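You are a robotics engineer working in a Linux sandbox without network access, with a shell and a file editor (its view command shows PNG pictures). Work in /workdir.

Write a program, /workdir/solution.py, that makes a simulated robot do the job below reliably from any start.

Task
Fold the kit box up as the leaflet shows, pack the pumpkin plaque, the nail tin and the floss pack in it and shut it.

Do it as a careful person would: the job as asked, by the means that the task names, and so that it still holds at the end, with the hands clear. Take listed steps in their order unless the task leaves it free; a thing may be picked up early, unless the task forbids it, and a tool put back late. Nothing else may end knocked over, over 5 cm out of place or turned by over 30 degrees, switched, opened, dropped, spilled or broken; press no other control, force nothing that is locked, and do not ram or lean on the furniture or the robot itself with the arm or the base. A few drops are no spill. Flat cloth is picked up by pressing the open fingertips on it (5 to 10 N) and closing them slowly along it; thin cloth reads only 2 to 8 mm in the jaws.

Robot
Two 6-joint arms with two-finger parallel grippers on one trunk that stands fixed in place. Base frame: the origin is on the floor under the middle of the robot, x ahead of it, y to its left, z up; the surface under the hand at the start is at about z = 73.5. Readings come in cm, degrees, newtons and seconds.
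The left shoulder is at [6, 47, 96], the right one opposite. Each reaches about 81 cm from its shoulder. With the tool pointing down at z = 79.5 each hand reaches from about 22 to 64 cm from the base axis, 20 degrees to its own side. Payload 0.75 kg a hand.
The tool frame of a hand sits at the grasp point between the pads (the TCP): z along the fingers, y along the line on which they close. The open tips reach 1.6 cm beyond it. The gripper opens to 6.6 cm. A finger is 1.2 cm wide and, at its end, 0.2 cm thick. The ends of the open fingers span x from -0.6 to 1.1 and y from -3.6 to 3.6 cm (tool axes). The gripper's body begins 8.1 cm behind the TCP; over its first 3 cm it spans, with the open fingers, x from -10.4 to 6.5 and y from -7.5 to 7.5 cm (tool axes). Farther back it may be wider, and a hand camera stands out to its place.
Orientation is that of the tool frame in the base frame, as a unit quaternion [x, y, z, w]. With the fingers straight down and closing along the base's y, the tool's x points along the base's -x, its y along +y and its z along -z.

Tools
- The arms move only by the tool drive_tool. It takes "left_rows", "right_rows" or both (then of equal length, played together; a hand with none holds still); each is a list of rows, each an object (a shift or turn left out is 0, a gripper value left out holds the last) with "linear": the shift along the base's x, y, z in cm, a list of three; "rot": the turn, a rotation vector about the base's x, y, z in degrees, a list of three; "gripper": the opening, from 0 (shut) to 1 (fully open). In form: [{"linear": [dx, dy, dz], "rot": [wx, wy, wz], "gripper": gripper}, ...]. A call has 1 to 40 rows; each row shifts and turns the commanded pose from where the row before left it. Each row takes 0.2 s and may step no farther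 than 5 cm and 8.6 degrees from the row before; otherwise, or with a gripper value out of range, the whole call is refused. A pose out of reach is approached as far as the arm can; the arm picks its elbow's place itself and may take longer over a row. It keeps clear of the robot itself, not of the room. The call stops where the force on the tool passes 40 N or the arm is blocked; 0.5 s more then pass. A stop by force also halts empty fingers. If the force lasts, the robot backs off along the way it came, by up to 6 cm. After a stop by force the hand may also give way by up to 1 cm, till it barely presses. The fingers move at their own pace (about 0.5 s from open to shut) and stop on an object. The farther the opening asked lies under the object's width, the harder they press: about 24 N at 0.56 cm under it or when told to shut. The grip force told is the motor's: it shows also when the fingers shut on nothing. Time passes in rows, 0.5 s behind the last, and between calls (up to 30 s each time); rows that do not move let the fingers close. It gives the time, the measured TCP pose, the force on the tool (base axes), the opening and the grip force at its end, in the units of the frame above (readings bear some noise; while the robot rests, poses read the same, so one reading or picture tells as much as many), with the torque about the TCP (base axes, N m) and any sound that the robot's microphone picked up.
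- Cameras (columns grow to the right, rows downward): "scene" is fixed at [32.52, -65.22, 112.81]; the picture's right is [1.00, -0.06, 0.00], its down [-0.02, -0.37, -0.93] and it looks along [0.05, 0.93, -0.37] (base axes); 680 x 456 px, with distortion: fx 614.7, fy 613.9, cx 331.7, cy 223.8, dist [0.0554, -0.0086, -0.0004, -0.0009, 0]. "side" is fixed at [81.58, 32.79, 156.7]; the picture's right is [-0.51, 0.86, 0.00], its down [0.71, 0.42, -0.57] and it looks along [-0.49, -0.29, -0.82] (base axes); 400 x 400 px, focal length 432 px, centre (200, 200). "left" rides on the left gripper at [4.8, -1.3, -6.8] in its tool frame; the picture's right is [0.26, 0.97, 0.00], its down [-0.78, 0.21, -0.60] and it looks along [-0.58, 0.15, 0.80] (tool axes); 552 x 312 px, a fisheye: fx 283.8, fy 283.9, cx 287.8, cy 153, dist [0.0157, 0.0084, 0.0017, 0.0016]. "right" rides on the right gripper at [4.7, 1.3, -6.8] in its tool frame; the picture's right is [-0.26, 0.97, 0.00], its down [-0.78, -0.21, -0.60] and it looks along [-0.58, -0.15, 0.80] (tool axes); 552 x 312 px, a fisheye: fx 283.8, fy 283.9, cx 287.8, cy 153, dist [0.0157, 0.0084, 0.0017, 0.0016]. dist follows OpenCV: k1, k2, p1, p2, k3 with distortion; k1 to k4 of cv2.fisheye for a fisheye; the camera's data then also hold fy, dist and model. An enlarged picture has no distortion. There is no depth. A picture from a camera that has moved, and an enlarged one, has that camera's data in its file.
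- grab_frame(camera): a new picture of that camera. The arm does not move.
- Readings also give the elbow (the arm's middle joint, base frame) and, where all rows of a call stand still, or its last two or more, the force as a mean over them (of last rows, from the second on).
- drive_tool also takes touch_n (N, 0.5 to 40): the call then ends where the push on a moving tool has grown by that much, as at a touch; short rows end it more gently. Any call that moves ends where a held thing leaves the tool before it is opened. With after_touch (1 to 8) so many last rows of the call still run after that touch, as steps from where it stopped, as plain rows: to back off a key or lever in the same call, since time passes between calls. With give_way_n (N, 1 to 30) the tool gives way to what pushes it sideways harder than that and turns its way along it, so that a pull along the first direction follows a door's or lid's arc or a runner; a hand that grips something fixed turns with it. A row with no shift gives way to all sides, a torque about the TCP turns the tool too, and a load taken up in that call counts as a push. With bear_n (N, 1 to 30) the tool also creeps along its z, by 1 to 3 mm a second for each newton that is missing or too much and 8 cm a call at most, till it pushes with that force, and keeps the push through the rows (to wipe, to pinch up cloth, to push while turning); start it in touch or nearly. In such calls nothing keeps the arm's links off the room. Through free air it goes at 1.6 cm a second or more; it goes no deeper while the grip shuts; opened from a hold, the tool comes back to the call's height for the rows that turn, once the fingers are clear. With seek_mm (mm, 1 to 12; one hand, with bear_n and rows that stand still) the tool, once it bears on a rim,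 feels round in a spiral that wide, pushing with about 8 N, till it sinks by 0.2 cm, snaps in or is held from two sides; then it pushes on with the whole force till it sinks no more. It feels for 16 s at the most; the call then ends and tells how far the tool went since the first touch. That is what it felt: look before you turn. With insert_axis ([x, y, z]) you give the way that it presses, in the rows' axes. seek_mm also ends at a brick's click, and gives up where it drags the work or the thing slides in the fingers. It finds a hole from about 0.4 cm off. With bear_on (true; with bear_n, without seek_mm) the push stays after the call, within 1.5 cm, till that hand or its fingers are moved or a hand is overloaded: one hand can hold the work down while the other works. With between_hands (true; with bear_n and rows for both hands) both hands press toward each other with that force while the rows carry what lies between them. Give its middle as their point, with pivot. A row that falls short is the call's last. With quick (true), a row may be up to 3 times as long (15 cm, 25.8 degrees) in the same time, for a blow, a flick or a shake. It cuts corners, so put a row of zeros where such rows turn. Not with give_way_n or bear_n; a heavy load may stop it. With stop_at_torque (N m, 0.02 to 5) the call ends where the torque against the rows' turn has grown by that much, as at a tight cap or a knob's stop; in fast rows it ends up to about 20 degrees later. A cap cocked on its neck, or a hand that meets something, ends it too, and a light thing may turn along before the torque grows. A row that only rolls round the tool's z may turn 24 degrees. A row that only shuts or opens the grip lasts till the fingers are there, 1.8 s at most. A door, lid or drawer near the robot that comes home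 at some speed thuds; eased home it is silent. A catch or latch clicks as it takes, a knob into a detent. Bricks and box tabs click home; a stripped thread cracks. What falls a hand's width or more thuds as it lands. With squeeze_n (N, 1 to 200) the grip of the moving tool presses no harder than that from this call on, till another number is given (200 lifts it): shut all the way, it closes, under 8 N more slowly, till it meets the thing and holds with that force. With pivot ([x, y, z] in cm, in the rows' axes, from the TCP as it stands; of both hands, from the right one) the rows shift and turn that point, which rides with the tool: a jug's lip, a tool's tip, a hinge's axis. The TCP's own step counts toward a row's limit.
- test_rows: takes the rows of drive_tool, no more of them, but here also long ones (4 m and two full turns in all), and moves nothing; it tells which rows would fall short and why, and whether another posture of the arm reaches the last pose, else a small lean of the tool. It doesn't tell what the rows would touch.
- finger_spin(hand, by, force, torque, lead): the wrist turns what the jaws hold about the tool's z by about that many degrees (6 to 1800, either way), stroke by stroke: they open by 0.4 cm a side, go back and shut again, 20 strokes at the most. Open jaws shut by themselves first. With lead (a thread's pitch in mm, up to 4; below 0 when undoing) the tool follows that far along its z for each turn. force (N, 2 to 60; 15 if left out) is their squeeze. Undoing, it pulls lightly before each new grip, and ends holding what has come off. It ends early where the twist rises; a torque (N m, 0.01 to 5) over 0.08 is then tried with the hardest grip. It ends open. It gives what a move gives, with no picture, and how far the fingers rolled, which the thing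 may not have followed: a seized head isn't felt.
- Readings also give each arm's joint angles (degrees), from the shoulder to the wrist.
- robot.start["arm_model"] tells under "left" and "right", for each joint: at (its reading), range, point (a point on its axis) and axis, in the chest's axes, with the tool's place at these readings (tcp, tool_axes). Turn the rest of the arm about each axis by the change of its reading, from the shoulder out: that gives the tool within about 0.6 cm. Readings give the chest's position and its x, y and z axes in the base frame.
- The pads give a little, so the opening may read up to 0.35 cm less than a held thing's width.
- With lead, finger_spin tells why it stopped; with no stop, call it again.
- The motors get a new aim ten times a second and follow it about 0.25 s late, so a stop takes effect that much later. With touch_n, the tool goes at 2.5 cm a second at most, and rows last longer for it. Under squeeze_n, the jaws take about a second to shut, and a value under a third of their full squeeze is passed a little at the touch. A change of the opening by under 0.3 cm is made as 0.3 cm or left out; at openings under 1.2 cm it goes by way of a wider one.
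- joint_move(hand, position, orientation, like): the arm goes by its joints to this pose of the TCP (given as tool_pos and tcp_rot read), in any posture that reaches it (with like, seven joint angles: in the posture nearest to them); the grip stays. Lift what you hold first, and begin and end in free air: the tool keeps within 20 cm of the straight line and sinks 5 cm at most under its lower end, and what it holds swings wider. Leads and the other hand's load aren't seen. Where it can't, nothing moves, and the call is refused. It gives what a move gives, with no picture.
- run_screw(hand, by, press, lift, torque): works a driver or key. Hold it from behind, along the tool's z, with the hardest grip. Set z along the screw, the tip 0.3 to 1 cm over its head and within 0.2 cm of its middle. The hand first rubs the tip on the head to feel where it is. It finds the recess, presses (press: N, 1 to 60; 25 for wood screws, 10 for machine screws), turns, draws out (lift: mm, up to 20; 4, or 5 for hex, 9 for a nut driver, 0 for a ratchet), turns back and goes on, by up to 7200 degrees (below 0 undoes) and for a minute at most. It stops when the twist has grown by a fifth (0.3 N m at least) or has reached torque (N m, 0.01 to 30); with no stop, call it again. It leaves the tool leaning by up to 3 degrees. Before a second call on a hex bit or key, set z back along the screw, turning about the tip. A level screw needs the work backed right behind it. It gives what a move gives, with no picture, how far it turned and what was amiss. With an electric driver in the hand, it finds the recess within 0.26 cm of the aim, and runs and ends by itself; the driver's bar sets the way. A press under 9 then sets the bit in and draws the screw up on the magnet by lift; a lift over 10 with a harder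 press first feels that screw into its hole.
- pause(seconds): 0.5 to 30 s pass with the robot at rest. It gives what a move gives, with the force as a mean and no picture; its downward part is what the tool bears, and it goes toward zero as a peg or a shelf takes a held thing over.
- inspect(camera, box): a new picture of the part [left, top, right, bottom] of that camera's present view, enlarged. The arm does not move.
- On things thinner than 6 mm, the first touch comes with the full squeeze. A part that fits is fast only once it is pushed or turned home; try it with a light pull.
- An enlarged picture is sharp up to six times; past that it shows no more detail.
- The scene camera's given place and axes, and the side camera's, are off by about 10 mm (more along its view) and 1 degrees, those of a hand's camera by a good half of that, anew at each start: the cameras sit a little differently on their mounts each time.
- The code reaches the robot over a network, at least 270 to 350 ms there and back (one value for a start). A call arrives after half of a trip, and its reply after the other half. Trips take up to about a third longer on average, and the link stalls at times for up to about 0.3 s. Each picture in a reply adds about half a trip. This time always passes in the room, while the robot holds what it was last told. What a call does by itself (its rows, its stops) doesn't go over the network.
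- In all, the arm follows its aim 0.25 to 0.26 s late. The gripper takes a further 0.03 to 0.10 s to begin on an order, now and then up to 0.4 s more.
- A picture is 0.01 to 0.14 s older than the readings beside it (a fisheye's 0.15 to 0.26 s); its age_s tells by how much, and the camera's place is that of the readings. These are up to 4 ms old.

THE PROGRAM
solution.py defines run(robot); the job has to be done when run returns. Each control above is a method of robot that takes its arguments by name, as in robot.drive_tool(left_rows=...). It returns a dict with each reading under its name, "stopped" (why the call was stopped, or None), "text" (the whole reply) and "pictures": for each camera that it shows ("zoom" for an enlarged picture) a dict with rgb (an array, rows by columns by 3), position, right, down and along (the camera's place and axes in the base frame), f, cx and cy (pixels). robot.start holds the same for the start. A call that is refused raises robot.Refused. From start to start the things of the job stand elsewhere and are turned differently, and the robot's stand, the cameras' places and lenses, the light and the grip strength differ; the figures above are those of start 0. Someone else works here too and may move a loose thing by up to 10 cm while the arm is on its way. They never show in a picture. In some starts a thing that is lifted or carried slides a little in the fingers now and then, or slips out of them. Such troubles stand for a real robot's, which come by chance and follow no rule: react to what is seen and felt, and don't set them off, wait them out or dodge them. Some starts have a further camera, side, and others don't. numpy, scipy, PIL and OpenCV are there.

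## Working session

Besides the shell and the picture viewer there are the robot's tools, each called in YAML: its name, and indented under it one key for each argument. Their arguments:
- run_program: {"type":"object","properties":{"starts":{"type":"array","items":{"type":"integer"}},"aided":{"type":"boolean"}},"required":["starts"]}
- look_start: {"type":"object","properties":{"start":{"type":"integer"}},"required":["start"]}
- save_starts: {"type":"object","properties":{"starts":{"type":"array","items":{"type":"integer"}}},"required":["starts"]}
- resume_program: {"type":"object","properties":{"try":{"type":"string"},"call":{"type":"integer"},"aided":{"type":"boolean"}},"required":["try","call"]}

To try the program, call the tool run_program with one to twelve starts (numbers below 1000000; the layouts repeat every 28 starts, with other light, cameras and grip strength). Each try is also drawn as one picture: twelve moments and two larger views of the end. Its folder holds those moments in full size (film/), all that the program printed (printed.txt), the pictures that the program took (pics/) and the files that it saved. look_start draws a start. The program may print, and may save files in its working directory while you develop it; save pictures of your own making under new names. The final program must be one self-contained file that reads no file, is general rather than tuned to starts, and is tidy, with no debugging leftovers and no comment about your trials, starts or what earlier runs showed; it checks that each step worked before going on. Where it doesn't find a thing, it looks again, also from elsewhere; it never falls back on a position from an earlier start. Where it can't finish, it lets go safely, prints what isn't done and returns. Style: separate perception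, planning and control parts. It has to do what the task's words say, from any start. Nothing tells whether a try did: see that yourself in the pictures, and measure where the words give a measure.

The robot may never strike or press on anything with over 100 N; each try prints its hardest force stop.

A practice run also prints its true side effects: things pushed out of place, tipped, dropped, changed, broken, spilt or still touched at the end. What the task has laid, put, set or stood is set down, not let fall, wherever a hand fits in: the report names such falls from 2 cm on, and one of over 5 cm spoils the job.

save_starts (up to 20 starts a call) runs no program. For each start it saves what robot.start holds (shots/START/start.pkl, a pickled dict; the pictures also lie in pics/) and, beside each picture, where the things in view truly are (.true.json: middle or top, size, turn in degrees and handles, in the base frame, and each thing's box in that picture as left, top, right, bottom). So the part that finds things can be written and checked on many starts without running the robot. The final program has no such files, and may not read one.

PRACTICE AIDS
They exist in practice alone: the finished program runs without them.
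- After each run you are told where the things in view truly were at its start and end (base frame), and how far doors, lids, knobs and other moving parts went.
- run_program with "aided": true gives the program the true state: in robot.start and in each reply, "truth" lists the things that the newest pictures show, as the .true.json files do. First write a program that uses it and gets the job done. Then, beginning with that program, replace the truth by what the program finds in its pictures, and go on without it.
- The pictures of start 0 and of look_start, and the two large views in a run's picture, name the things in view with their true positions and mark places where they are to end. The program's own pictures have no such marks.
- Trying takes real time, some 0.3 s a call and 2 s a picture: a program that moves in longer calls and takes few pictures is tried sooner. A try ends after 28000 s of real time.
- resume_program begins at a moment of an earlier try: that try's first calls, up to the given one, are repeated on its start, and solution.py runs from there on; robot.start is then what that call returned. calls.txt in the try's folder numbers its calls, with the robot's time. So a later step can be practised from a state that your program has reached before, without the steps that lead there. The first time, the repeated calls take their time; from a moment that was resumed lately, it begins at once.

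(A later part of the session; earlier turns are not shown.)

```bash
cd /workdir && cat src/f_strokes.py src/f_strokes2.py
```

```text
# ================================================================ planning
# A way point: the hand's pose, the opening asked, and the force that the hand's point 'at' shall exert.
Step = namedtuple('Step', 'pose opening push at', defaults=(None, np.zeros(3), np.zeros(3)))


class Stroke:
    """Steps in the box frame: in through free air, at work, and back out.

    outcome is the angle that it should leave, and sweep are points that the card passes on the way.
    """

    def __init__(self, kind, entry, work, back, outcome=None, tool=None):
        self.kind, self.entry, self.work, self.back, self.outcome, self.tool = kind, entry, work, back, outcome, tool
        self.opening, self.sweep = entry[0].opening, np.zeros((0, 3))

    def swinging(self, hinge, angles, last):
        for angle in np.linspace(angles[hinge], last, 6)[1:]:
            points = border_points({**angles, hinge: angle})
            self.sweep = np.vstack([self.sweep, points[BORDER_CUT & np.isin(BORDER_OWNER, moved_by(hinge))][::7]])
        return self

    def creeping(self, hinge, angles):
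        """The whole box creeps a little the way that a panel is folded."""
        inward, points = PANELS[hinge].frame[:3, 0], border_points(angles)[BORDER_CUT]
        self.sweep = np.vstack([self.sweep, points[points @ inward > np.max(points @ inward) - 3][::6] + 0.8 * inward])
        return self

    def poses(self):
        """A few of the hand's poses that span the stroke."""
        poses, picks = np.array([step.pose for step in self.entry + self.work]), [0]
        marks = apply(poses[:, None], np.array([(0, 0, 0), (0, 8, -15), (8, 0, -15)])).reshape(len(poses), -1)
        for _ in range(7):
            picks.append(norm(marks[:, None] - marks[picks], axis=-1).min(1).argmax())
        return poses[np.unique(picks)]


# ---------------------------------------------------------------- one-handed strokes
# One finger stands on the card and holds it down; the other moves a panel well past where it is to stay.
FLOOR, HOVER, ABOVE = 0.2, 1.2, 7.0
FLIPS = (1, -1)
OVERBEND = {**dict.fromkeys(SIDES, 165), **dict.fromkeys(WINGS, 168), 'flap': 128, 'inner': 70}


def springs_back_to(angle):
    return 0.62 * (angle - 14)


def ray(degrees):
    """Direction (inward, up) of a panel that is folded up so far."""
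    return np.array([-cos(degrees), sin(degrees)])


class Crease:
    """A hand across a hinge whose parent panel lies flat; it leans inward about its inner finger's end.

    flip tells which finger is the inner one.
    """
    FACE_LEAN, MOST_LEAN = 5.0, 38.0

    def __init__(self, hinge, angle, flip):
        self.frame, self.depth, self.angle, self.flip = PANELS[hinge].frame, PANELS[hinge].depth, angle, flip
        self.inset = min(6.15 - self.depth * cos(angle) - 0.1 * (angle > 5), self.depth + 0.7)

    def step(self, lean, opening, asked=None, press=0, height=FLOOR, short=0):
        axes, at = turn(Y, lean) @ downward(-90 * self.flip), Y * self.flip * opening / 2
        return Step(self.frame @ frame(axes, (self.inset - short, 0, height) - axes @ at), asked, -press * Z, at)

    def entry(self, lean):
        short = 0.8 * (self.inset > 2.2)
        return [self.step(lean, OPEN, OPEN, 0, *place) for place in ((ABOVE, short), (HOVER, short), (HOVER, 0))]

    def unwinding(self, lean, opening):
        """Lets the panel spring back with the card still held down, and leaves."""
        openings = np.r_[opening, opening, np.linspace(opening, OPEN, 8)[1:], OPEN]
        leans, asked = lean * np.r_[1, np.linspace(0.9, 0, 9)], [None] * 3 + list(openings[2:])
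        return ([self.step(*state, 12) for state in zip(leans, openings, asked)]
                + [self.step(0, OPEN, OPEN), self.step(0, OPEN, height=ABOVE)])

    def lifting(self):
        """Takes a low panel by its edge and rolls it up."""
        kind, lean, press = ('scoop', -1.2, 25) if self.angle < 5 else ('hoist', 0, 21)
        work = [self.step(lean, OPEN, None, press), self.step(23, 6), self.step(46, 6)]
        return Stroke(kind, self.entry(lean), work, [], self.angle + 18, self)

    def closing_way(self, last):
        """Angles, leans and openings by which the outer finger takes the panel as near to the last angle as it can."""
        way, inner = [], np.array([self.inset, FLOOR])
        for angle in np.linspace(self.angle, last, int(abs(last - self.angle) / 5) + 2):
            along, outward = ray(angle), ray(angle - 90)
            tip, edge = (radius * along + HALF_CARD * outward - inner for radius in (2.8, self.depth))
            lean = np.clip(min(angle - 72, heading(tip[1], -tip[0])), 0, self.MOST_LEAN)
            closing, finger = turn(Z, -lean)[:2, :2].T
            opening = -edge @ closing - edge @ finger * np.tan(np.radians(self.FACE_LEAN))
            if angle - lean > 90 - self.FACE_LEAN:
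                opening = (inner @ outward - HALF_CARD) / (closing @ outward)
                if (inner - opening * closing) @ along < 2.0 or edge @ closing > -0.2:
                    break
            way.append((angle, lean, opening))
        return way

    def closing(self, last):
        """Shuts the fingers on a standing panel, so that it folds over inward."""
        way = self.closing_way(last)
        work = [self.step(0, OPEN, None, 18)] + [self.step(lean, wide - 0.15, wide - 0.5, 18) for _, lean, wide in way]
        back = [state[1:] for state in way[::-2] if state[0] >= min(110, way[-1][0])]
        back = [self.step(lean, wide, wide, 14) for lean, wide in back] + self.unwinding(*back[-1])
        return Stroke('press', self.entry(0), work, back, max(springs_back_to(way[-1][0] - 8), self.angle))

    def nudging(self):
        """Pushes a wall that has sagged back upright."""
        work = [self.step(2, wide, wide, 14) for wide in np.linspace(OPEN, self.inset - 0.1, 5)]
        back = work[-2::-1] + [self.step(2, OPEN), self.step(2, OPEN, height=ABOVE)]
        return Stroke('press', self.entry(2), work, back, 86)


class Corner:
    """A hand at the foot of an ear on a standing side: one finger is the anchor, the other sweeps the ear round.

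    Points are given as (inward from the side, inward along the side), from the ear's hinge; filling is the height of
    what lies in the box, on which the anchor then stands.
    """

    def __init__(self, ear, angles, flip, filling):
        signs = np.sign(PANELS[ear].hinge[:2])
        self.origin, self.axes, self.flip, self.filling = signs * (7.65, 7.35), np.diag(-signs), flip, filling
        self.angle, self.overhang = angles[ear], max(5 * cos(angles[PANELS[ear].parent]), 0)

    @staticmethod
    def along(angle):
        return np.array([sin(angle), -cos(angle)])

    def step(self, anchor, point, lean, press=0, height=FLOOR):
        anchor, point = (self.origin + self.axes @ place for place in (anchor, point))
        opening, toward = min(norm(anchor - point) / cos(lean), OPEN), heading(*(anchor - point)[::-1])
        axes, at = downward(toward - 90 * self.flip, lean, toward), Y * self.flip * opening / 2
        return Step(frame(axes, (*anchor, self.filling + height) - axes @ at), opening, -press * Z, at)

    def stroke(self, anchor, way, press, clearance, outcome):
        start, lean = way[0]
        entry = [self.step(anchor - clearance, start - clearance, lean, 0, ABOVE),
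                 self.step(anchor, start, lean, 0, HOVER)]
        back = [self.step(anchor, *state, 0.65 * press) for state in way[:1:-2] + way[1:2]]
        back += [self.step(anchor, *way[1], 0, height) for height in (FLOOR, ABOVE)]
        return Stroke('press', entry, [self.step(anchor, *state, press) for state in way], back, outcome)

    def straddle(self, radius):
        inward = self.along(self.angle + 90)
        start = radius * self.along(self.angle) - inward * (self.overhang * max(inward[0], 0) + 0.5)
        return start + OPEN * inward, [(start, 2)], 1.2 * inward

    def pinching(self):
        """Shuts the fingers while turning with the ear, which stays square between them."""
        anchor, way, clearance = self.straddle(3.0)
        for angle in np.arange(self.angle - 4, 175, 5):
            inward = self.along(angle + 90)
            if anchor @ inward < 0.45:
                break
            way.append((anchor - (anchor @ inward + 0.1) * inward, 3))
        return self.stroke(anchor, way, 20, clearance, self.angle + 18)

    def pivoting(self):
        """Swings the ear past the anchor."""
        anchor, way, clearance = self.straddle(5.2)
        for gain in np.arange(-4, 175 - self.angle, 6):
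            point = self.along(self.angle + gain) * np.interp(gain, (0, 30, 100), (5.2, 4.4, 4.0))
            if self.angle + gain > 110 and (norm(point - anchor) > OPEN or point[0] < 2.7):
                break
            way.append((point, np.interp(gain, (0, 30), (3, 9))))
        return self.stroke(anchor, way, 20, clearance, 72)

    def tucking(self):
        """Lays the ear against its side."""
        start = 4.2 * self.along(self.angle) - 0.8 * self.along(self.angle + 90)
        anchor = np.array([6.3, min(3.2, start[1] + np.sqrt(6.5 ** 2 - (6.3 - start[0]) ** 2))])
        way = [(self.along(angle) * np.interp(angle, (self.angle, 170), (4.2, 3.7)),
                np.interp(angle, (self.angle, 110, 160), (3, 8, 22))) for angle in np.linspace(self.angle - 4, 172, 19)]
        return self.stroke(anchor, [(start, 2)] + way, 14, 0, 94)


def has_folded_ear(side, angles):
    return any(angles[ear] > 25 for ear in EARS if PANELS[ear].parent == side)


def folding_stroke(hinge, angles, flip, filling=0):
    """The stroke that takes a hinge on from where it stands."""
    angle = angles[hinge]
    if hinge in EARS:
        corner = Corner(hinge, angles, flip, filling)
        return corner.pinching() if angle < 33 else corner.pivoting() if angle < 55 else corner.tucking()
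    if angle < 30:
        return Crease(hinge, angle, flip).lifting().swinging(hinge, angles, angle + 50).creeping(hinge, angles)
    if has_folded_ear(hinge, angles):
        return Crease(hinge, angle - 4, flip).nudging()
    return Crease(hinge, angle, flip).closing(OVERBEND[hinge]).swinging(hinge, angles, 120).creeping(hinge, angles)


# ---------------------------------------------------------------- two-handed strokes
# The left hand works from the lid's end of the box, the right one from its front.
def fingertip(flip, lean, y, z, ahead=0, down=0):
    """The shut right hand's end, y behind the front hinge, pushing toward the lid and down."""
    return Step(frame(downward(90 - 90 * flip, lean, 90), (0, y - 7.65, z)), 0, np.array([0, ahead, -down]))


def fork(lean, y, z, ahead=0, down=0):
    """Likewise the open left hand, with its fingers side by side and its camera under them."""
    return Step(frame(downward(-90, lean, 90), (0, y - 7.65, z)), OPEN, np.array([0, ahead, -down]))


def pinning():
    """The left hand holds the base down."""
    entry, back = ([fork(22, 8, z) for z in heights] for heights in ((ABOVE, 1.8), (0.4, 4)))
    return Stroke('pin', entry, [fork(22, 8, 0.4, 0, 22)], back)


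def creasing_front(angles, flip):
    """The right hand gets under the inner wall as far as its root, and swings the front wall up once."""
    edge = -6 - 5 * cos(angles['inner'] - 12)
    entry = [fingertip(flip, -33, edge - 1.2, z) for z in (ABOVE, 1.8)]
    work = [fingertip(flip, -33, *state) for state in ((edge - 1, 0.5), (-8, 0.5, 1), (-6.5, 0.55, 1.5))]
    work += [fingertip(flip, -33, *6.6 * ray(angle), *2 * ray(angle + 100) * (1, -1)) for angle in range(16, 83, 11)]
    return Stroke('front', entry, work, [fingertip(flip, -33, -8.5, 6), fingertip(flip, -33, -9, 11)])


def on_front(front, top, inner, along):
    """Where a fingertip touches the front wall from outside, so far up it and on over its top and the inner wall."""
    ways, parts = np.cumsum([front, top, inner]), np.clip(along - np.array([0, 5.31, 5.99]), 0, (5.31, 0.68, 5))
    return ray(ways) @ parts + 0.35 * ray(ways[parts > 0][-1] - 90)


def on_ridge(flip, z, down, ahead=4):
    """The back of the right hand's fingers lies across the top of the front wall."""
    return fingertip(flip, -60, 2.0, z, ahead, down)


def raising_front(angles, flip):
    """The right hand raises the front wall, rolls the inner wall over and presses on the ridge between them."""
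    top, inner = angles['top'], angles['inner'] + 5
    along = 4.4 if top + inner > 75 else 8.2
    work = [fingertip(flip, -48, *on_front(front, top, inner, along), ahead)
            for front, ahead in np.linspace((angles['front'] - 14, 0), (89, 2), 6)]
    if along < 5:
        work += [fingertip(flip, *state)
                 for state in ((-52, -0.4, 5.6, 2), (-57, 0.3, 6.3, 2, 2), (-60, 1.2, 6.2, 3, 6))]
    else:
        work += [fingertip(flip, lean, *on_front(89, top, angle, along), 2.5, 3)
                 for lean, angle in np.linspace((-48, inner), (-58, 90 - top), 4)[1:]]
    work += [on_ridge(flip, 6.0, 9, 3), on_ridge(flip, 5.8, 18)]
    entry = [Step(shifted(work[0].pose, shift), 0) for shift in ((0, -2, 5), (0, -1.2, 0))]
    back = [on_ridge(flip, 5.7, 0, 0), fingertip(flip, -60, 2, 8), fingertip(flip, -35, 0, 10.5)]
    return Stroke('front', entry, work, back, tool=flip)


def pushing_inner_wall():
    """The left hand comes over the rolled inner wall and pushes it home."""
    entry = [fork(22, 8, 4), fork(36, 8, 8), fork(40, 5, 7.7)]
    work = [fork(40, *state) for state in (
        (4.6, 4.8, 0, 2), (4.25, 3.7, -2, 4), (3.3, 2.7, -4, 4), (2.6, 2.2, -5, 3), (2.05, 1.95, -6, 3),
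        (1.6, 1.8, -6, 3), (1.25, 1.7, -6, 2), (1.1, 1.7, -8, 2), (1.0, 1.7, -10, 2), (0.9, 1.7, -11, 2))]
    return Stroke('front', entry, work, [fork(40, 1.8, 1.7), fork(40, 4.2, 2.7), fork(32, 7, 9)])


# Heights and pushes of the right hand on the ridge after each of these steps. Toward the end it eases off in
# between, so that tabs which stand on the floor short of their slots can slide on.
RIDGE_HOLDS = ([[(5.8, 18)]] * 3 + [[(5.7, 18)], [(5.6, 18)], [(5.5, 20)], [(5.4, 25)]]
               + [[(5.7, ease, 5), (5.3, 28)] for ease in (13, 11, 9)])


def face_grasp(name, angles, flip, tilt):
    """The hand's pose with a standing panel between its fingers, tilted about the line on which they close."""
    axes = turn(Z, tilt) @ turn(Y, -90) @ downward(-90 * flip)
    return panel_frames(angles)[name] @ PANELS[name].frame @ frame(axes, (2.1 - PANELS[name].depth) * X)


def leading(poses):
    """Takes a panel by its faces at the first pose, and lets go of it at the last."""
    entry = [Step(poses[0] @ frame(origin=-depth * Z), 3.2) for depth in (6, 3, 0)]
    back = [Step(poses[-1] @ frame(origin=-depth * Z), 3.2) for depth in (0, 0, 0, 7)]
    return Stroke('lead', entry, [Step(pose, 0) for pose in poses], back)


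def hauling(poses):
    """Leads the box along, a little off the table so that it does not drag."""
    return leading(poses[:1] + [shifted(pose, 0.3 * Z) for pose in poses] + poses[-1:])


def sliding(poses):
    """Presses on the base at the first pose, and lifts off at the last."""
    work = [Step(poses[0], OPEN, -14 * Z)] + [
        Step(after, OPEN, 14 * (0.3 * unit((after - before)[:3, 3]) - Z)) for before, after in zip(poses, poses[1:])]
    entry = [Step(shifted(poses[0], height * Z), OPEN) for height in (ABOVE, HOVER)]
    return Stroke('slide', entry, work, [Step(shifted(poses[-1], height * Z), OPEN) for height in (0, ABOVE)])


def gap_between(pose, other):
    """The room between two shut hands at these poses."""
    balls = hand_balls(0)
    apart = norm(apply(pose, balls[:, None, :3]) - apply(other, balls[:, :3]), axis=-1)
    return (apart - balls[:, None, 3] - balls[:, 3]).min()


WING_GRIPS = (1, 38), (1, 50), (1, 24), (-1, 50)


def lifting_lid(wing, angles, flip, tilt):
    """The left hand takes a wing by its faces and swings the lid up with it, which creases the back wall.

    It keeps clear of the right hand on the ridge. A lid that is bent backward is straightened on the way.
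    """
    first, top = (angles['back'], angles['lid']), (92, max(0, -0.4 * angles['lid']))
    sign, holds = np.sign(PANELS[wing].hinge[0]), [guiding_flap(0, way).work[-1].pose for way in FLIPS]
    poses = [face_grasp(wing, {**angles, 'back': back, 'lid': lid}, sign * flip, sign * tilt)
             for back, lid in np.r_[np.linspace(first, top, 19), np.linspace(top, (55, 0), 9)[1:]]]
    poses = [pose for pose in poses if all(gap_between(pose, hold) > 0.8 for hold in holds)]
    return leading(poses).swinging('back', angles, 92)


def lid_finger(flip, lean, place, push):
    """The left hand, with one finger's end at this place (y, z); the other one backs the wall up."""
    place = place[0], max(place[1], 2)
    opening = np.clip((place[1] - 1.5) / sin(lean), 1.5, 6.4)
    axes, at = downward(90 - 90 * flip, lean, 90), -opening / 2 * flip * Y
    return Step(frame(axes, np.r_[0, place] - axes @ at), opening, np.r_[0, push], at)


def behind_lid(flip, back, lid, radius, lean, force=0):
    outward = ray(270 - back - lid)
    gap = 0.25 + max(0, (14.25 - radius) * np.tan(np.radians(114 - back - lid - lean)))
    place = (7.65, 0) + 5.3 * ray(180 - back) + radius * ray(180 - back - lid) + gap * outward
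    return lid_finger(flip, lean, place, -force * (outward if back + lid < 140 else ray(90)))


def upon_lid(flip, lid, force):
    return lid_finger(flip, 39, (3.0, 5.3 + (4.65 * cos(lid) + 0.25) / sin(lid)), (0, -force))


def upon_flap(flip, lid, flap, force=0):
    _, y, z = apply(panel_frames({**FLAT, 'back': 90, 'lid': lid, 'flap': flap})['flap'], (0, 30, -0.35))
    return fingertip(flip, -55, y + 7.65, z, *(force * ray(lid + flap)))


LOWERING = np.array([61, 63, 65, 65, 67, 69, 71, 71, 73, 75, 77, 77])
LidSteps = namedtuple('LidSteps', 'before lowering after')


def lowering_lid(back, lid, flip):
    """The left hand pushes the lid over from these angles and lowers it."""
    states = [(40, 0, 11, 48), (60, 0, 10, 45), (80, 2, 8, 45), (90, 14, 6, 42, 3), (90, 35, 5.6, 40, 2),
              (90, 50, 5.6, 39, 2), (90, 58, 5.6, 39, 3)]
    lid = min(lid, 50)
    states = [(back - 5, lid, np.interp(back + lid, (45, 100), (11, 6)), 48)] + [
        (state[0], max(state[1], lid), *state[2:]) for state in states if state[0] > min(back, 85)]
    before = [behind_lid(flip, *state) for state in states] + [upon_lid(flip, 59, 3)]
    steps = LidSteps(before, [upon_lid(flip, angle + 2, 6) for angle in LOWERING], [upon_lid(flip, 84, 6)])
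    entry = [Step(shifted(before[0].pose @ frame(origin=-depth * Z), rise * Z), before[0].opening)
             for depth, rise in ((5.5, 7), (5.5, 0), (0, 0))]
    back = [upon_lid(flip, 84, 0), Step(shifted(steps.after[0].pose, 6 * Z))]
    return Stroke('lid', entry, before + steps.after, back, tool=steps)


def guiding_flap(flap, flip):
    """The right hand holds the box by its ridge, then leads the flap in behind it, and presses the lid flush."""
    def tips(*states):
        return [fingertip(flip, *state) for state in states]

    before = tips((-50, 2, 5.4), (-50, 1.0, 5.9), (-55, -1.2, 6.5), (-55, -3, 8.8))
    before += [upon_flap(flip, 59, min(flap, 80) + gain) for gain in (-20, 0)]
    before += [upon_flap(flip, 59, angle, 5) for angle in (85, 100, 114)]
    lowering = [upon_flap(flip, lid, np.interp(lid, (71, 77), (114, 106)), 5) for lid in LOWERING]
    after = tips((-55, 0, 6.6), (-55, -1, 8), (-50, 1.6, 9))
    after += tips((-50, 1.7, 7), (-50, 1.7, 5.5, 0, 5), (-50, 1.7, 5.3, 0, 12))
    hold = tips((-50, 1.8, 6.3), (-50, 2.0, 5.4, 0, 6), (-50, 2.0, 5.1, 1, 20))
    return Stroke('lid', tips((-50, 0.5, 9)), hold, tips((-50, 1.7, 5.6), (-50, 1.0, 7.5), (-40, -6, 12)),
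                  tool=LidSteps(before, lowering, after))


# ---------------------------------------------------------------- grasps of an item
Grasp = namedtuple('Grasp', 'pose width')
Haul = namedtuple('Haul', 'margin side grasp goal')


def grasps(item, yaws, leans):
    """The hand's poses in the item's frame; it leans only about the line on which it closes."""
    found = []
    for yaw in yaws:
        reach = item.top @ downward(yaw)[:, 1]
        middle = np.mean([item.top[np.abs(reach - end) < 0.1].mean(0) for end in (reach.min(), reach.max())], 0)
        found += [Grasp(frame(downward(yaw) @ turn(Y, lean), middle + (0.45 + 0.5 * abs(sin(lean)) - ITEM_HEIGHT) * Z),
                        np.ptp(reach)) for lean in leans if np.ptp(reach) < OPEN - 0.7]
    return found


def setting_down(item):
    """Strokes, one for each way round, that stand for putting the item in its slot."""
    steps = [Step(item.slot @ grasp.pose, grasp.width + 0.8) for grasp in grasps(item, (0, 180), [0])]
    return [Stroke('pack', [step._replace(pose=shifted(step.pose, ABOVE * Z))], [step], []) for step in steps]


def toppling(pose, way):
    """The hand, which holds an item on its edge, takes it higher up, tilts it past its balance and draws back."""
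    closing = way * pose[:3, 1]
    foot = np.r_[pose[:2, 3], TABLE] + closing * ITEM_HEIGHT / 2
    poses = [about(foot, np.cross(Z, closing), angle) @ shifted(pose, 1.2 * Z) for angle in (0, 14, 28, 42)]
    entry = [Step(pose, ITEM_HEIGHT + 1)] * 3 + [Step(poses[0], ITEM_HEIGHT + 1)]
    back = [Step(poses[-1] @ frame(origin=-depth * Z), ITEM_HEIGHT + 1) for depth in (0, 0, 0, 6)]
    return Stroke('topple', entry, [Step(pose, 0) for pose in poses[:1] * 5 + poses], back)


def room_inside(item, pose):
    """How far the item, at this pose in the box frame, keeps from where the lid's wings and flap come down."""
    corners = apply(pose, item.top)[:, :2]
    return min((corners - (-6.6, -6.2)).min(), ((6.6, 6.9) - corners).min())
```

```bash
cd /workdir && cat src/g_plan.py src/h_ctrl.py
```

```text
# ---------------------------------------------------------------- routes, viewpoints and places
# What a place of the box must allow: for each need (a side and strokes) one of its strokes, and so much room from
# the items' middles.
Demands = namedtuple('Demands', 'needs berth', defaults=(0,))
# A stroke (base frame) that moves the box, the poses by which the box goes, and the fitness of the last one.
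Move = namedtuple('Move', 'stroke way fitness')


def lowest_point(poses):
    balls = hand_balls(OPEN)
    return (apply(poses[..., None, :, :], balls[:, :3])[..., 2] - balls[:, 3]).min(-1)


def bulk_of(boxes):
    """The block that the open box fills."""
    return boxes @ frame(origin=(0, 11.9, 5.4)), np.array([8.0, 19.9, 5.4])


def cheapest_ways(start, toll):
    """On a grid with a toll for each cell: the cost of getting to each cell, and a function that gives the way."""
    moves = grid(*[(-1, 0, 1)] * 3)
    lengths, cost = norm(moves, axis=-1), np.full(toll.shape, 1e6)
    cost[start] = 0
    for _ in range(sum(toll.shape)):
        cost = np.minimum(cost, ndimage.grey_erosion(cost, structure=-lengths, mode='constant', cval=1e6) + toll)

    def way_to(goal):
        way = [goal]
        while way[-1] != start:
            around = np.clip(way[-1] + moves.reshape(-1, 3).astype(int), 0, np.array(toll.shape) - 1)
            total = cost[tuple(around.T)] + np.where(np.all(around == way[-1], 1), np.inf, lengths.ravel())
            way.append(tuple(around[total.argmin()]))
        return way[::-1]

    return cost, way_to


class Planner:
    """Plans for the arms as they stand, among the room's obstacles and the items on the table."""
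    PLACES = (24, 50, 1.5), (0, 36, 2), (-40, 85, 8)
    TOLLS = (-3, 0, 0.5, 1, 1.5), (900, 70, 14, 2, 0)
    SPOTS = np.array([spot for spot in itertools.product(range(24, 59, 2), range(-12, 31, 2), range(0, 360, 30))
                      if sum(spot[:2]) > 24])
    ATTITUDES = np.array([downward(yaw) @ turn(Y, pitch) @ turn(X, roll)
                          for yaw in range(0, 360, 30) for pitch in (0, 20, 38) for roll in (-20, 0, 20)])

    def __init__(self, arms):
        self.arms, self.room, self.items = arms, Room(), {}

    def blocks(self, besides=None):
        return [(pose, item.half) for item, pose in self.items.items() if item is not besides]

    def distance(self, points, blocks=None):
        blocks = self.blocks() if blocks is None else blocks
        return np.min([self.room.distance(points)] + [block_distance(*block, points) for block in blocks], 0)

    def margin(self, side, poses, opening=OPEN, least_bend=20, blocks=None):
        """The least room that an arm has to spare on the way through these poses (the last axis of poses)."""
        q, balls = self.arms[side].calibration.readings(poses), hand_balls(opening)
        clearance = self.distance(apply(poses[..., None, :, :], balls[:, :3]), blocks) - balls[:, 3]
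        wraps = np.any(np.abs(np.diff(q, axis=-2)) > 180, (-1, -2))
        return np.minimum(leeway(side, q, least_bend), clearance.min(-1)).min(-1) - 20 * wraps

    def route(self, side, goal, floor):
        """Poses by which the hand rises over the floor's height, swings over by its joints and comes down."""
        calibration, routes = self.arms[side].calibration, []
        ends = calibration.readings(np.array([self.arms[side].aim(), goal]))

        def raised(q, height, by_shoulder):
            poses = calibration.hand(q)
            rise = np.maximum(height - lowest_point(poses), 0)[:, None]
            if by_shoulder:
                lever = norm((poses[:, :3, 3] - shoulder(side))[:, :2], axis=1, keepdims=True)
                return q - np.degrees(rise / lever) * np.eye(6)[1]
            q = calibration.readings(shifted(poses, rise * Z))
            return q + np.maximum(25 - q[:, 2:3], 0) * (0, -0.5, 1, 0, -0.5, 0)

        heights = np.linspace(floor, max(floor, TABLE + TALLEST + 2), 4)
        for height, by_shoulder in itertools.product(heights, (False, True)):
            slopes = [raised(ends, level, by_shoulder) for level in (height - 12, height - 8, height - 4)]
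            across = raised(np.linspace(*raised(ends, height, by_shoulder), 11), height, by_shoulder)
            q = np.vstack([[pair[0] for pair in slopes], across, [pair[1] for pair in slopes[::-1]], ends[1:]])
            way = calibration.hand(q[np.r_[np.abs(np.diff(q, axis=0)).max(1) > 0.1, True]])
            room = self.margin(side, way[1:-1], least_bend=0) if len(way) > 2 else 1
            routes.append((min(room, 0.5) - 0.005 * height - 0.1 * by_shoulder, [*way[:-1], goal]))
        return max(routes, key=lambda route: route[0])[1]

    # ------------------------------------------------------------ where to look from
    def viewpoint(self, side, target, axes, distance):
        """The hand's poses with these axes from which its camera sees the target so far away, clear of the fingers."""
        ahead = apply(self.arms[side].calibration.lens, distance * unit(np.array([0, -0.15, 1])))
        return frame(axes, target - axes @ ahead)

    def nearest_clear(self, side, pose):
        """This pose, drawn toward the free air in front of the shoulder as far as is needed."""
        free = np.array([31, -30 * SIGN[side], TABLE + TALLEST + 3])
        poses = shifted(pose, np.linspace(0, 1, 30)[:, None] * (free - pose[:3, 3]))
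        return poses[np.minimum(self.margin(side, poses[:, None], least_bend=10), 1).argmax()]

    def outlook(self, side, target, distance, floor, taken, doubt):
        """A pose to look at the target from, apart from the views taken; doubt rates a view that might be had."""
        arm = self.arms[side]
        poses = np.vstack([self.viewpoint(side, target, self.ATTITUDES, distance + more) for more in (0, 7)])
        cameras = poses @ arm.calibration.lens
        lacks = [0.5 - self.margin(side, poses[:, None], least_bend=12), floor - lowest_point(poses)]
        lacks += [1 - norm((cameras - view.camera)[:, :3, 3], axis=1) / 14 for view in taken]
        cost = 30 * np.maximum(lacks, 0).sum(0) + np.abs(arm.calibration.readings(poses) - arm.q).max(1) / 150
        cost[len(self.ATTITUDES):] += 1
        return poses[min(np.argsort(cost)[:45], key=lambda n: cost[n] + doubt(arm.view.seen_from(cameras[n])))]

    # ------------------------------------------------------------ where to have the box
    def margins(self, side, strokes, boxes):
        boxes = boxes[..., None, :, :]
        return np.array([np.minimum(self.margin(side, boxes @ stroke.poses(), stroke.opening),
                                    self.distance(apply(boxes, stroke.sweep)).min(-1, initial=9) + 0.4)
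                         for stroke in strokes])

    def best(self, side, strokes, box):
        return strokes[self.margins(side, strokes, box).argmax()]

    def clearance(self, boxes, angles):
        """The room round the box at these poses."""
        return self.distance(apply(boxes[..., None, :, :], border_points(angles)[::5])).min(-1)

    def fitness(self, boxes, demands):
        """The least margin with which the demands are met at these poses of the box."""
        margins = [self.margins(side, strokes, boxes).max(0) for side, strokes in demands.needs]
        if demands.berth:
            margins += [block_distance(*bulk_of(boxes), pose[:3, 3]) - demands.berth + 2
                        for pose in self.items.values()]
        return np.min(margins, 0)

    def moving(self, box, angles, demands, wishes):
        """The move by which the left hand takes the box to a fit place.

        The box is led by a standing panel, a side rather than a wing, or else slid without turning.
        """
        handles = SIDES + WINGS if angles['back'] + angles['lid'] < 10 else SIDES
        grips = [(hauling, face_grasp(name, angles, flip, tilt), 1.5 * (name in WINGS)) for name in handles
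                 if 48 < angles[name] < 110 for flip in FLIPS for tilt in (0, -25, 25)]
        grips += [(sliding, frame(downward(yaw), (0, 1.5, FLOOR)), 1) for yaw in (0, 90, 180, 270)]
        places = grid(*[now + step * np.arange(min((low - now) // step, 0), max((high - now) // step, 0) + 1)
                        for now, (low, high, step) in zip(place_of(box), self.PLACES)])
        boxes, plans = lying(places, BOX_LEVEL), []
        start = np.unravel_index(norm(places - place_of(box), axis=-1).argmin(), places.shape[:3])
        fitness, tight = self.fitness(boxes, demands), np.interp(self.clearance(boxes, angles), *self.TOLLS)
        wished = np.clip(self.fitness(boxes, wishes), -3, 2)
        worth = np.minimum(fitness, 2.2) + 0.1 * np.minimum(fitness, 6) + 0.5 * wished
        escape = cheapest_ways(start, tight)[0][tight < tight.min() + 15].min()
        for kind, grip, dislike in grips:
            short = np.interp(self.margin('left', (boxes @ grip)[..., None, :, :]), (-5, 0, 0.7), (1000, 28, 0))
            turning = (kind is sliding) * np.abs(places[..., 2] - places[start][2])
            cost, way_to = cheapest_ways(start, tight + short + 100 * turning)
            cost = np.maximum(cost - escape, tight)
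            merit = worth - 0.03 * cost - 0.07 * short[start] - 0.5 * grip[2, 2] - 0.02 * norm(grip[:2, 3]) - dislike
            goal = np.unravel_index(merit.argmax(), merit.shape)
            plans.append((merit[goal], kind, grip, way_to(goal)))
        _, kind, grip, way = max(plans, key=lambda plan: plan[0])
        poses = boxes[tuple(np.transpose(way))]
        return Move(kind(list(poses @ grip)), poses, fitness[way[-1]])

    def without_items(self):
        planner = copy.copy(self)
        planner.items = {}
        return planner

    def claimed(self, move, angles, demands):
        """Points (x, y) that the box passes in this move, and that the hands come down near after it."""
        points, balls = [apply(move.way[:, None], border_points(angles)[::5]).reshape(-1, 3)], hand_balls(OPEN)
        for side, strokes in demands.needs:
            centres = apply((move.way[-1] @ self.best(side, strokes, move.way[-1]).poses())[:, None], balls[:, :3])
            points.append(centres[centres[..., 2] - balls[:, 3] < ITEM_TOP + 1])
        return KDTree(np.vstack(points)[:, :2])

    # ------------------------------------------------------------ how to get an item to its slot
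    def grasp_margin(self, side, grasp, poses, blocks):
        hands = np.stack([shifted(poses, ABOVE * Z), poses], -3) @ grasp.pose
        return np.minimum(self.margin(side, hands, grasp.width + 1.2, blocks=blocks), 2.5)

    def deliveries(self, item, poses, box, blocks):
        """The hauls that would take the item from these poses straight to its slot."""
        hauls = []
        for side, grasp in itertools.product(SIGN, grasps(item, (0, 180), [0])):
            taking = self.grasp_margin(side, grasp, poses, blocks)
            hauls += [Haul(np.minimum(taking, self.grasp_margin(side, grasp, goal, [])), side, grasp, goal)
                      for goal in box @ item.slot @ frame(turn(Z, [0, 180]))]
        return hauls

    def relay(self, item, box, claimed=None):
        """The haul to a spot on the table from which the item can be packed, or that is clear of the claimed points."""
        source, spots, around = self.items[item], lying(self.SPOTS, ITEM_TOP), self.blocks(item) + [bulk_of(box)]
        if claimed is None:
            worth = np.max([haul.margin for haul in self.deliveries(item, spots, box, around)], 0)
        else:
            worth = claimed.query(self.SPOTS[:, :2])[0] - ITEM_RADIUS
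        worth = np.minimum(worth, self.distance(apply(spots[:, None], item.top - Z), around).min(1) - 1)
        worth = np.minimum(worth, 2.5) - 0.01 * norm((spots - source)[:, :3, 3], axis=1)
        takes = [(self.grasp_margin(side, grasp, source, around) - 0.02 * heading(np.abs(grasp.pose[:2, 2]).sum(), 1)
                  - 0.3 * (grasp.width > 2 * item.half[1] + 0.1), side, grasp)
                 for side in SIGN for grasp in grasps(item, item.grips, (0, -15, 15, -28, 28, -40, 40))]
        relays = []
        for margin, side, grasp in sorted(takes, key=lambda take: -take[0])[:6]:
            margins = np.minimum(worth, self.grasp_margin(side, grasp, spots, around))
            relays.append(Haul(min(margin, margins.max()), side, grasp, spots[margins.argmax()]))
        return max(relays, key=lambda haul: haul.margin)

    def haul(self, item, box):
        """The item's next move: into its slot if a hand can do that, else to a spot from which one can."""
        inside = room_inside(item, inv(box) @ self.items[item]) > -2
        blocks = self.blocks(item) + [bulk_of(box)] * (not inside)
        direct = max(self.deliveries(item, self.items[item], box, blocks), key=lambda haul: haul.margin)
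        if direct.margin > 0.2 or inside:
            return direct
        return max(direct, self.relay(item, box), key=lambda haul: haul.margin)


# ================================================================ control
class Trouble(Exception):
    """A step did not go as planned."""


class Link:
    """The robot, with its newest readings and the number of clicks heard."""

    def __init__(self, robot):
        self.robot, self.readings, self.clicks = robot, robot.start, 0

    def call(self, tool, **arguments):
        try:
            self.readings = getattr(self.robot, tool)(**arguments)
        except self.robot.Refused as refusal:
            raise Trouble(f'{tool} was refused: {refusal}') from None
        self.clicks += self.readings['text'].count('click')
        return self.readings

    def drive(self, ways, carrying=False, **options):
        """Drive each arm through its way, a row for each step; gives the number of rows that were done."""
        reply = self.call('drive_tool', **{arm.side + '_rows': list(map(arm.row, way)) for arm, way in ways.items()},
                          **options)
        stop = reply['stopped'] or next((reply[key] for key in reply if 'out of reach' in key), None)
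        if not stop:
            return max(map(len, ways.values()))
        for arm in ways:
            arm.restart(arm.told_pose())
        let_go = re.search(r'row (\d+).*held thing', str(stop))
        if let_go and not carrying:
            return max(int(let_go[1]) - 1, 1)
        raise Trouble(f'a move fell short: {stop}')


class Arm:
    """Drives one hand to true poses, making up for calibration, sag, friction and the joints' softness.

    Steps are given in the frame 'base'.
    """
    STIFFNESS = np.array([0.75, 5, 4, 1, 2, 0.5])
    FRICTION = np.array([0.02, 0.75, 0.38, 0.1, 0.2, 0.1])

    def __init__(self, link, side):
        self.link, self.side, self.base, self.squeeze = link, side, np.eye(4), 200
        self.view = View(link.robot.start['pictures'][side])
        self.calibration = Calibration(side, inv(self.told_pose()) @ self.view.told)
        self.restart(self.told_pose())

    def reading(self, name):
        return np.array(self.link.readings[f'{self.side}_{name}'], float)

    def told_pose(self):
        return frame(Rotation.from_quat(self.reading('tcp_rot')).as_matrix(), self.reading('tool_pos')) @ ENDS

    def pose(self):
        return self.calibration.hand(joint_angles(self.side, self.told_pose()))

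    def aim(self):
        return self.calibration.hand(self.q)

    def lag(self, step):
        """How far the hand is from a step's place, in the axes of base."""
        return (step.pose - inv(self.base) @ self.pose())[:3, 3]

    def opening(self):
        return float(self.reading('grip_width'))

    def force(self):
        """The force that the world exerts on the hand."""
        return self.reading('mean force' if f'{self.side}_mean force' in self.link.readings else 'ft_force')

    def torque_about(self, point):
        """The world's torque on the hand (N m, in the axes of base) about a point given in the hand's frame."""
        lever = self.told_pose()[:3, :3] @ (-ENDS[:3, 3] - point) / 100
        return (self.reading('ft_torque') + np.cross(lever, self.reading('ft_force'))) @ self.base[:3, :3]

    def look(self, margin=5):
        picture = self.link.robot.grab_frame(camera=self.side)['pictures'][self.side]
        self.view = self.calibration.place_camera(View(picture, self.opening()), margin)
        self.view.balance()
        return self.view

    def restart(self, sent):
        """Go on from where the hand is, with this as the pose that the motors were last given."""
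        self.sent, self.q = sent, joint_angles(self.side, self.told_pose())
        self.drag, self.strain, self.push, self.excess = np.zeros(6), np.zeros(6), np.zeros(3), 0.0

    def command(self, q):
        friction = self.FRICTION * self.drag * np.interp(norm(self.push), (0, 10), (1, 0.45))
        q = q - sag(q, 1.22, 0.42) - (0, 0, 0, 0, 0.08, 0) + friction + self.strain
        return links(self.side, within_ranges(self.side, q))[2]

    def resync(self):
        """In free air: give the motors an absolute pose, so that their aim is known exactly."""
        self.restart(self.sent)
        tcp = self.command(self.q) @ inv(ENDS)
        self.link.call('joint_move', hand=self.side, position=tcp[:3, 3].tolist(),
                       orientation=Rotation.from_matrix(tcp[:3, :3]).as_quat().tolist(),
                       like=self.reading('joint angles').tolist())
        self.sent = tcp @ ENDS

    def trim(self):
        """In free air: take what is left of the tracking error into the next rows."""
        self.sent, self.excess = self.command(joint_angles(self.side, self.told_pose())), 0.0

    def row(self, step):
        q, push = self.calibration.readings(self.base @ step.pose), self.base[:3, :3] @ step.push
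        axes, points, hand = links(self.side, q)
        strain = np.sum(axes * np.cross(apply(hand, step.at) - points, push), 1) / 100 / self.STIFFNESS
        self.drag = np.clip(self.drag + (q - self.q + 0.3 * (strain - self.strain)) / 0.06, -1, 1)
        self.q, self.strain, self.push = q, strain, push
        before, after = self.sent @ inv(ENDS), self.command(q) @ inv(ENDS)
        shift, swing = (after - before)[:3, 3], rotvec(after[:3, :3] @ before[:3, :3].T)
        share = 1 / max(norm(shift) / 4.9, norm(swing) / 8.5, 1)
        self.sent = frame(turn(swing, share) @ before[:3, :3], before[:3, 3] + share * shift) @ ENDS
        row = {'linear': (share * shift).tolist(), 'rot': (share * swing).tolist()}
        return row if step.opening is None else {**row, 'gripper': float(np.clip(step.opening / OPEN, 0, 1))}

    def move(self, *steps, speed=2.5, spin=6.0, rest=0, squeeze=None, **options):
        """Go straight through the steps (speed in cm and spin in degrees a row), then rest for so many rows."""
        way, start, push = [], inv(self.base) @ self.aim(), self.push @ self.base[:3, :3]
        for step in steps:
            swing = rotvec(step.pose[:3, :3] @ start[:3, :3].T)
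            first, last = apply(start, step.at), apply(step.pose, step.at)
            joints = np.ptp(self.calibration.readings(self.base @ np.array([start, step.pose])), axis=0).max()
            count = int(np.ceil(max(norm(last - first) / speed, norm(swing) / spin, min(joints, 90) / (1.5 * spin),
                                    norm(step.push - push) / 8, 0.5) - 0.01))
            for part in np.arange(1, count + 1) / count:
                axes = turn(swing, part) @ start[:3, :3]
                pose = frame(axes, first + part * (last - first) - axes @ step.at)
                way.append(step._replace(pose=pose, push=push + part * (step.push - push)))
            start, push = step.pose, step.push
        way += way[-1:] * rest
        if squeeze not in (None, self.squeeze):
            self.squeeze = options['squeeze_n'] = squeeze
        while way:
            way = way[self.link.drive({self: way[:40]}, **options):]

    def bear(self, *steps, **options):
        """Move while pressing down; what the force then reads beyond the push is eased in later steps."""
        self.move(*[step._replace(push=step.push + self.excess * Z) for step in steps], **options)
        self.excess = np.clip(self.excess + 0.6 * (self.force() + steps[-1].push)[2], -7, 7)

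    def follow(self, route, opening, **options):
        """Go along a route in free air; the fingers take the opening once the hand has risen."""
        self.base = np.eye(4)
        risen = min(np.argmax(lowest_point(np.array(route)) > TABLE + 6), len(route) - 2)
        self.move(*[Step(pose, opening if n > risen else None) for n, pose in enumerate(route)],
                  speed=3.2, spin=7, rest=1, **options)
```

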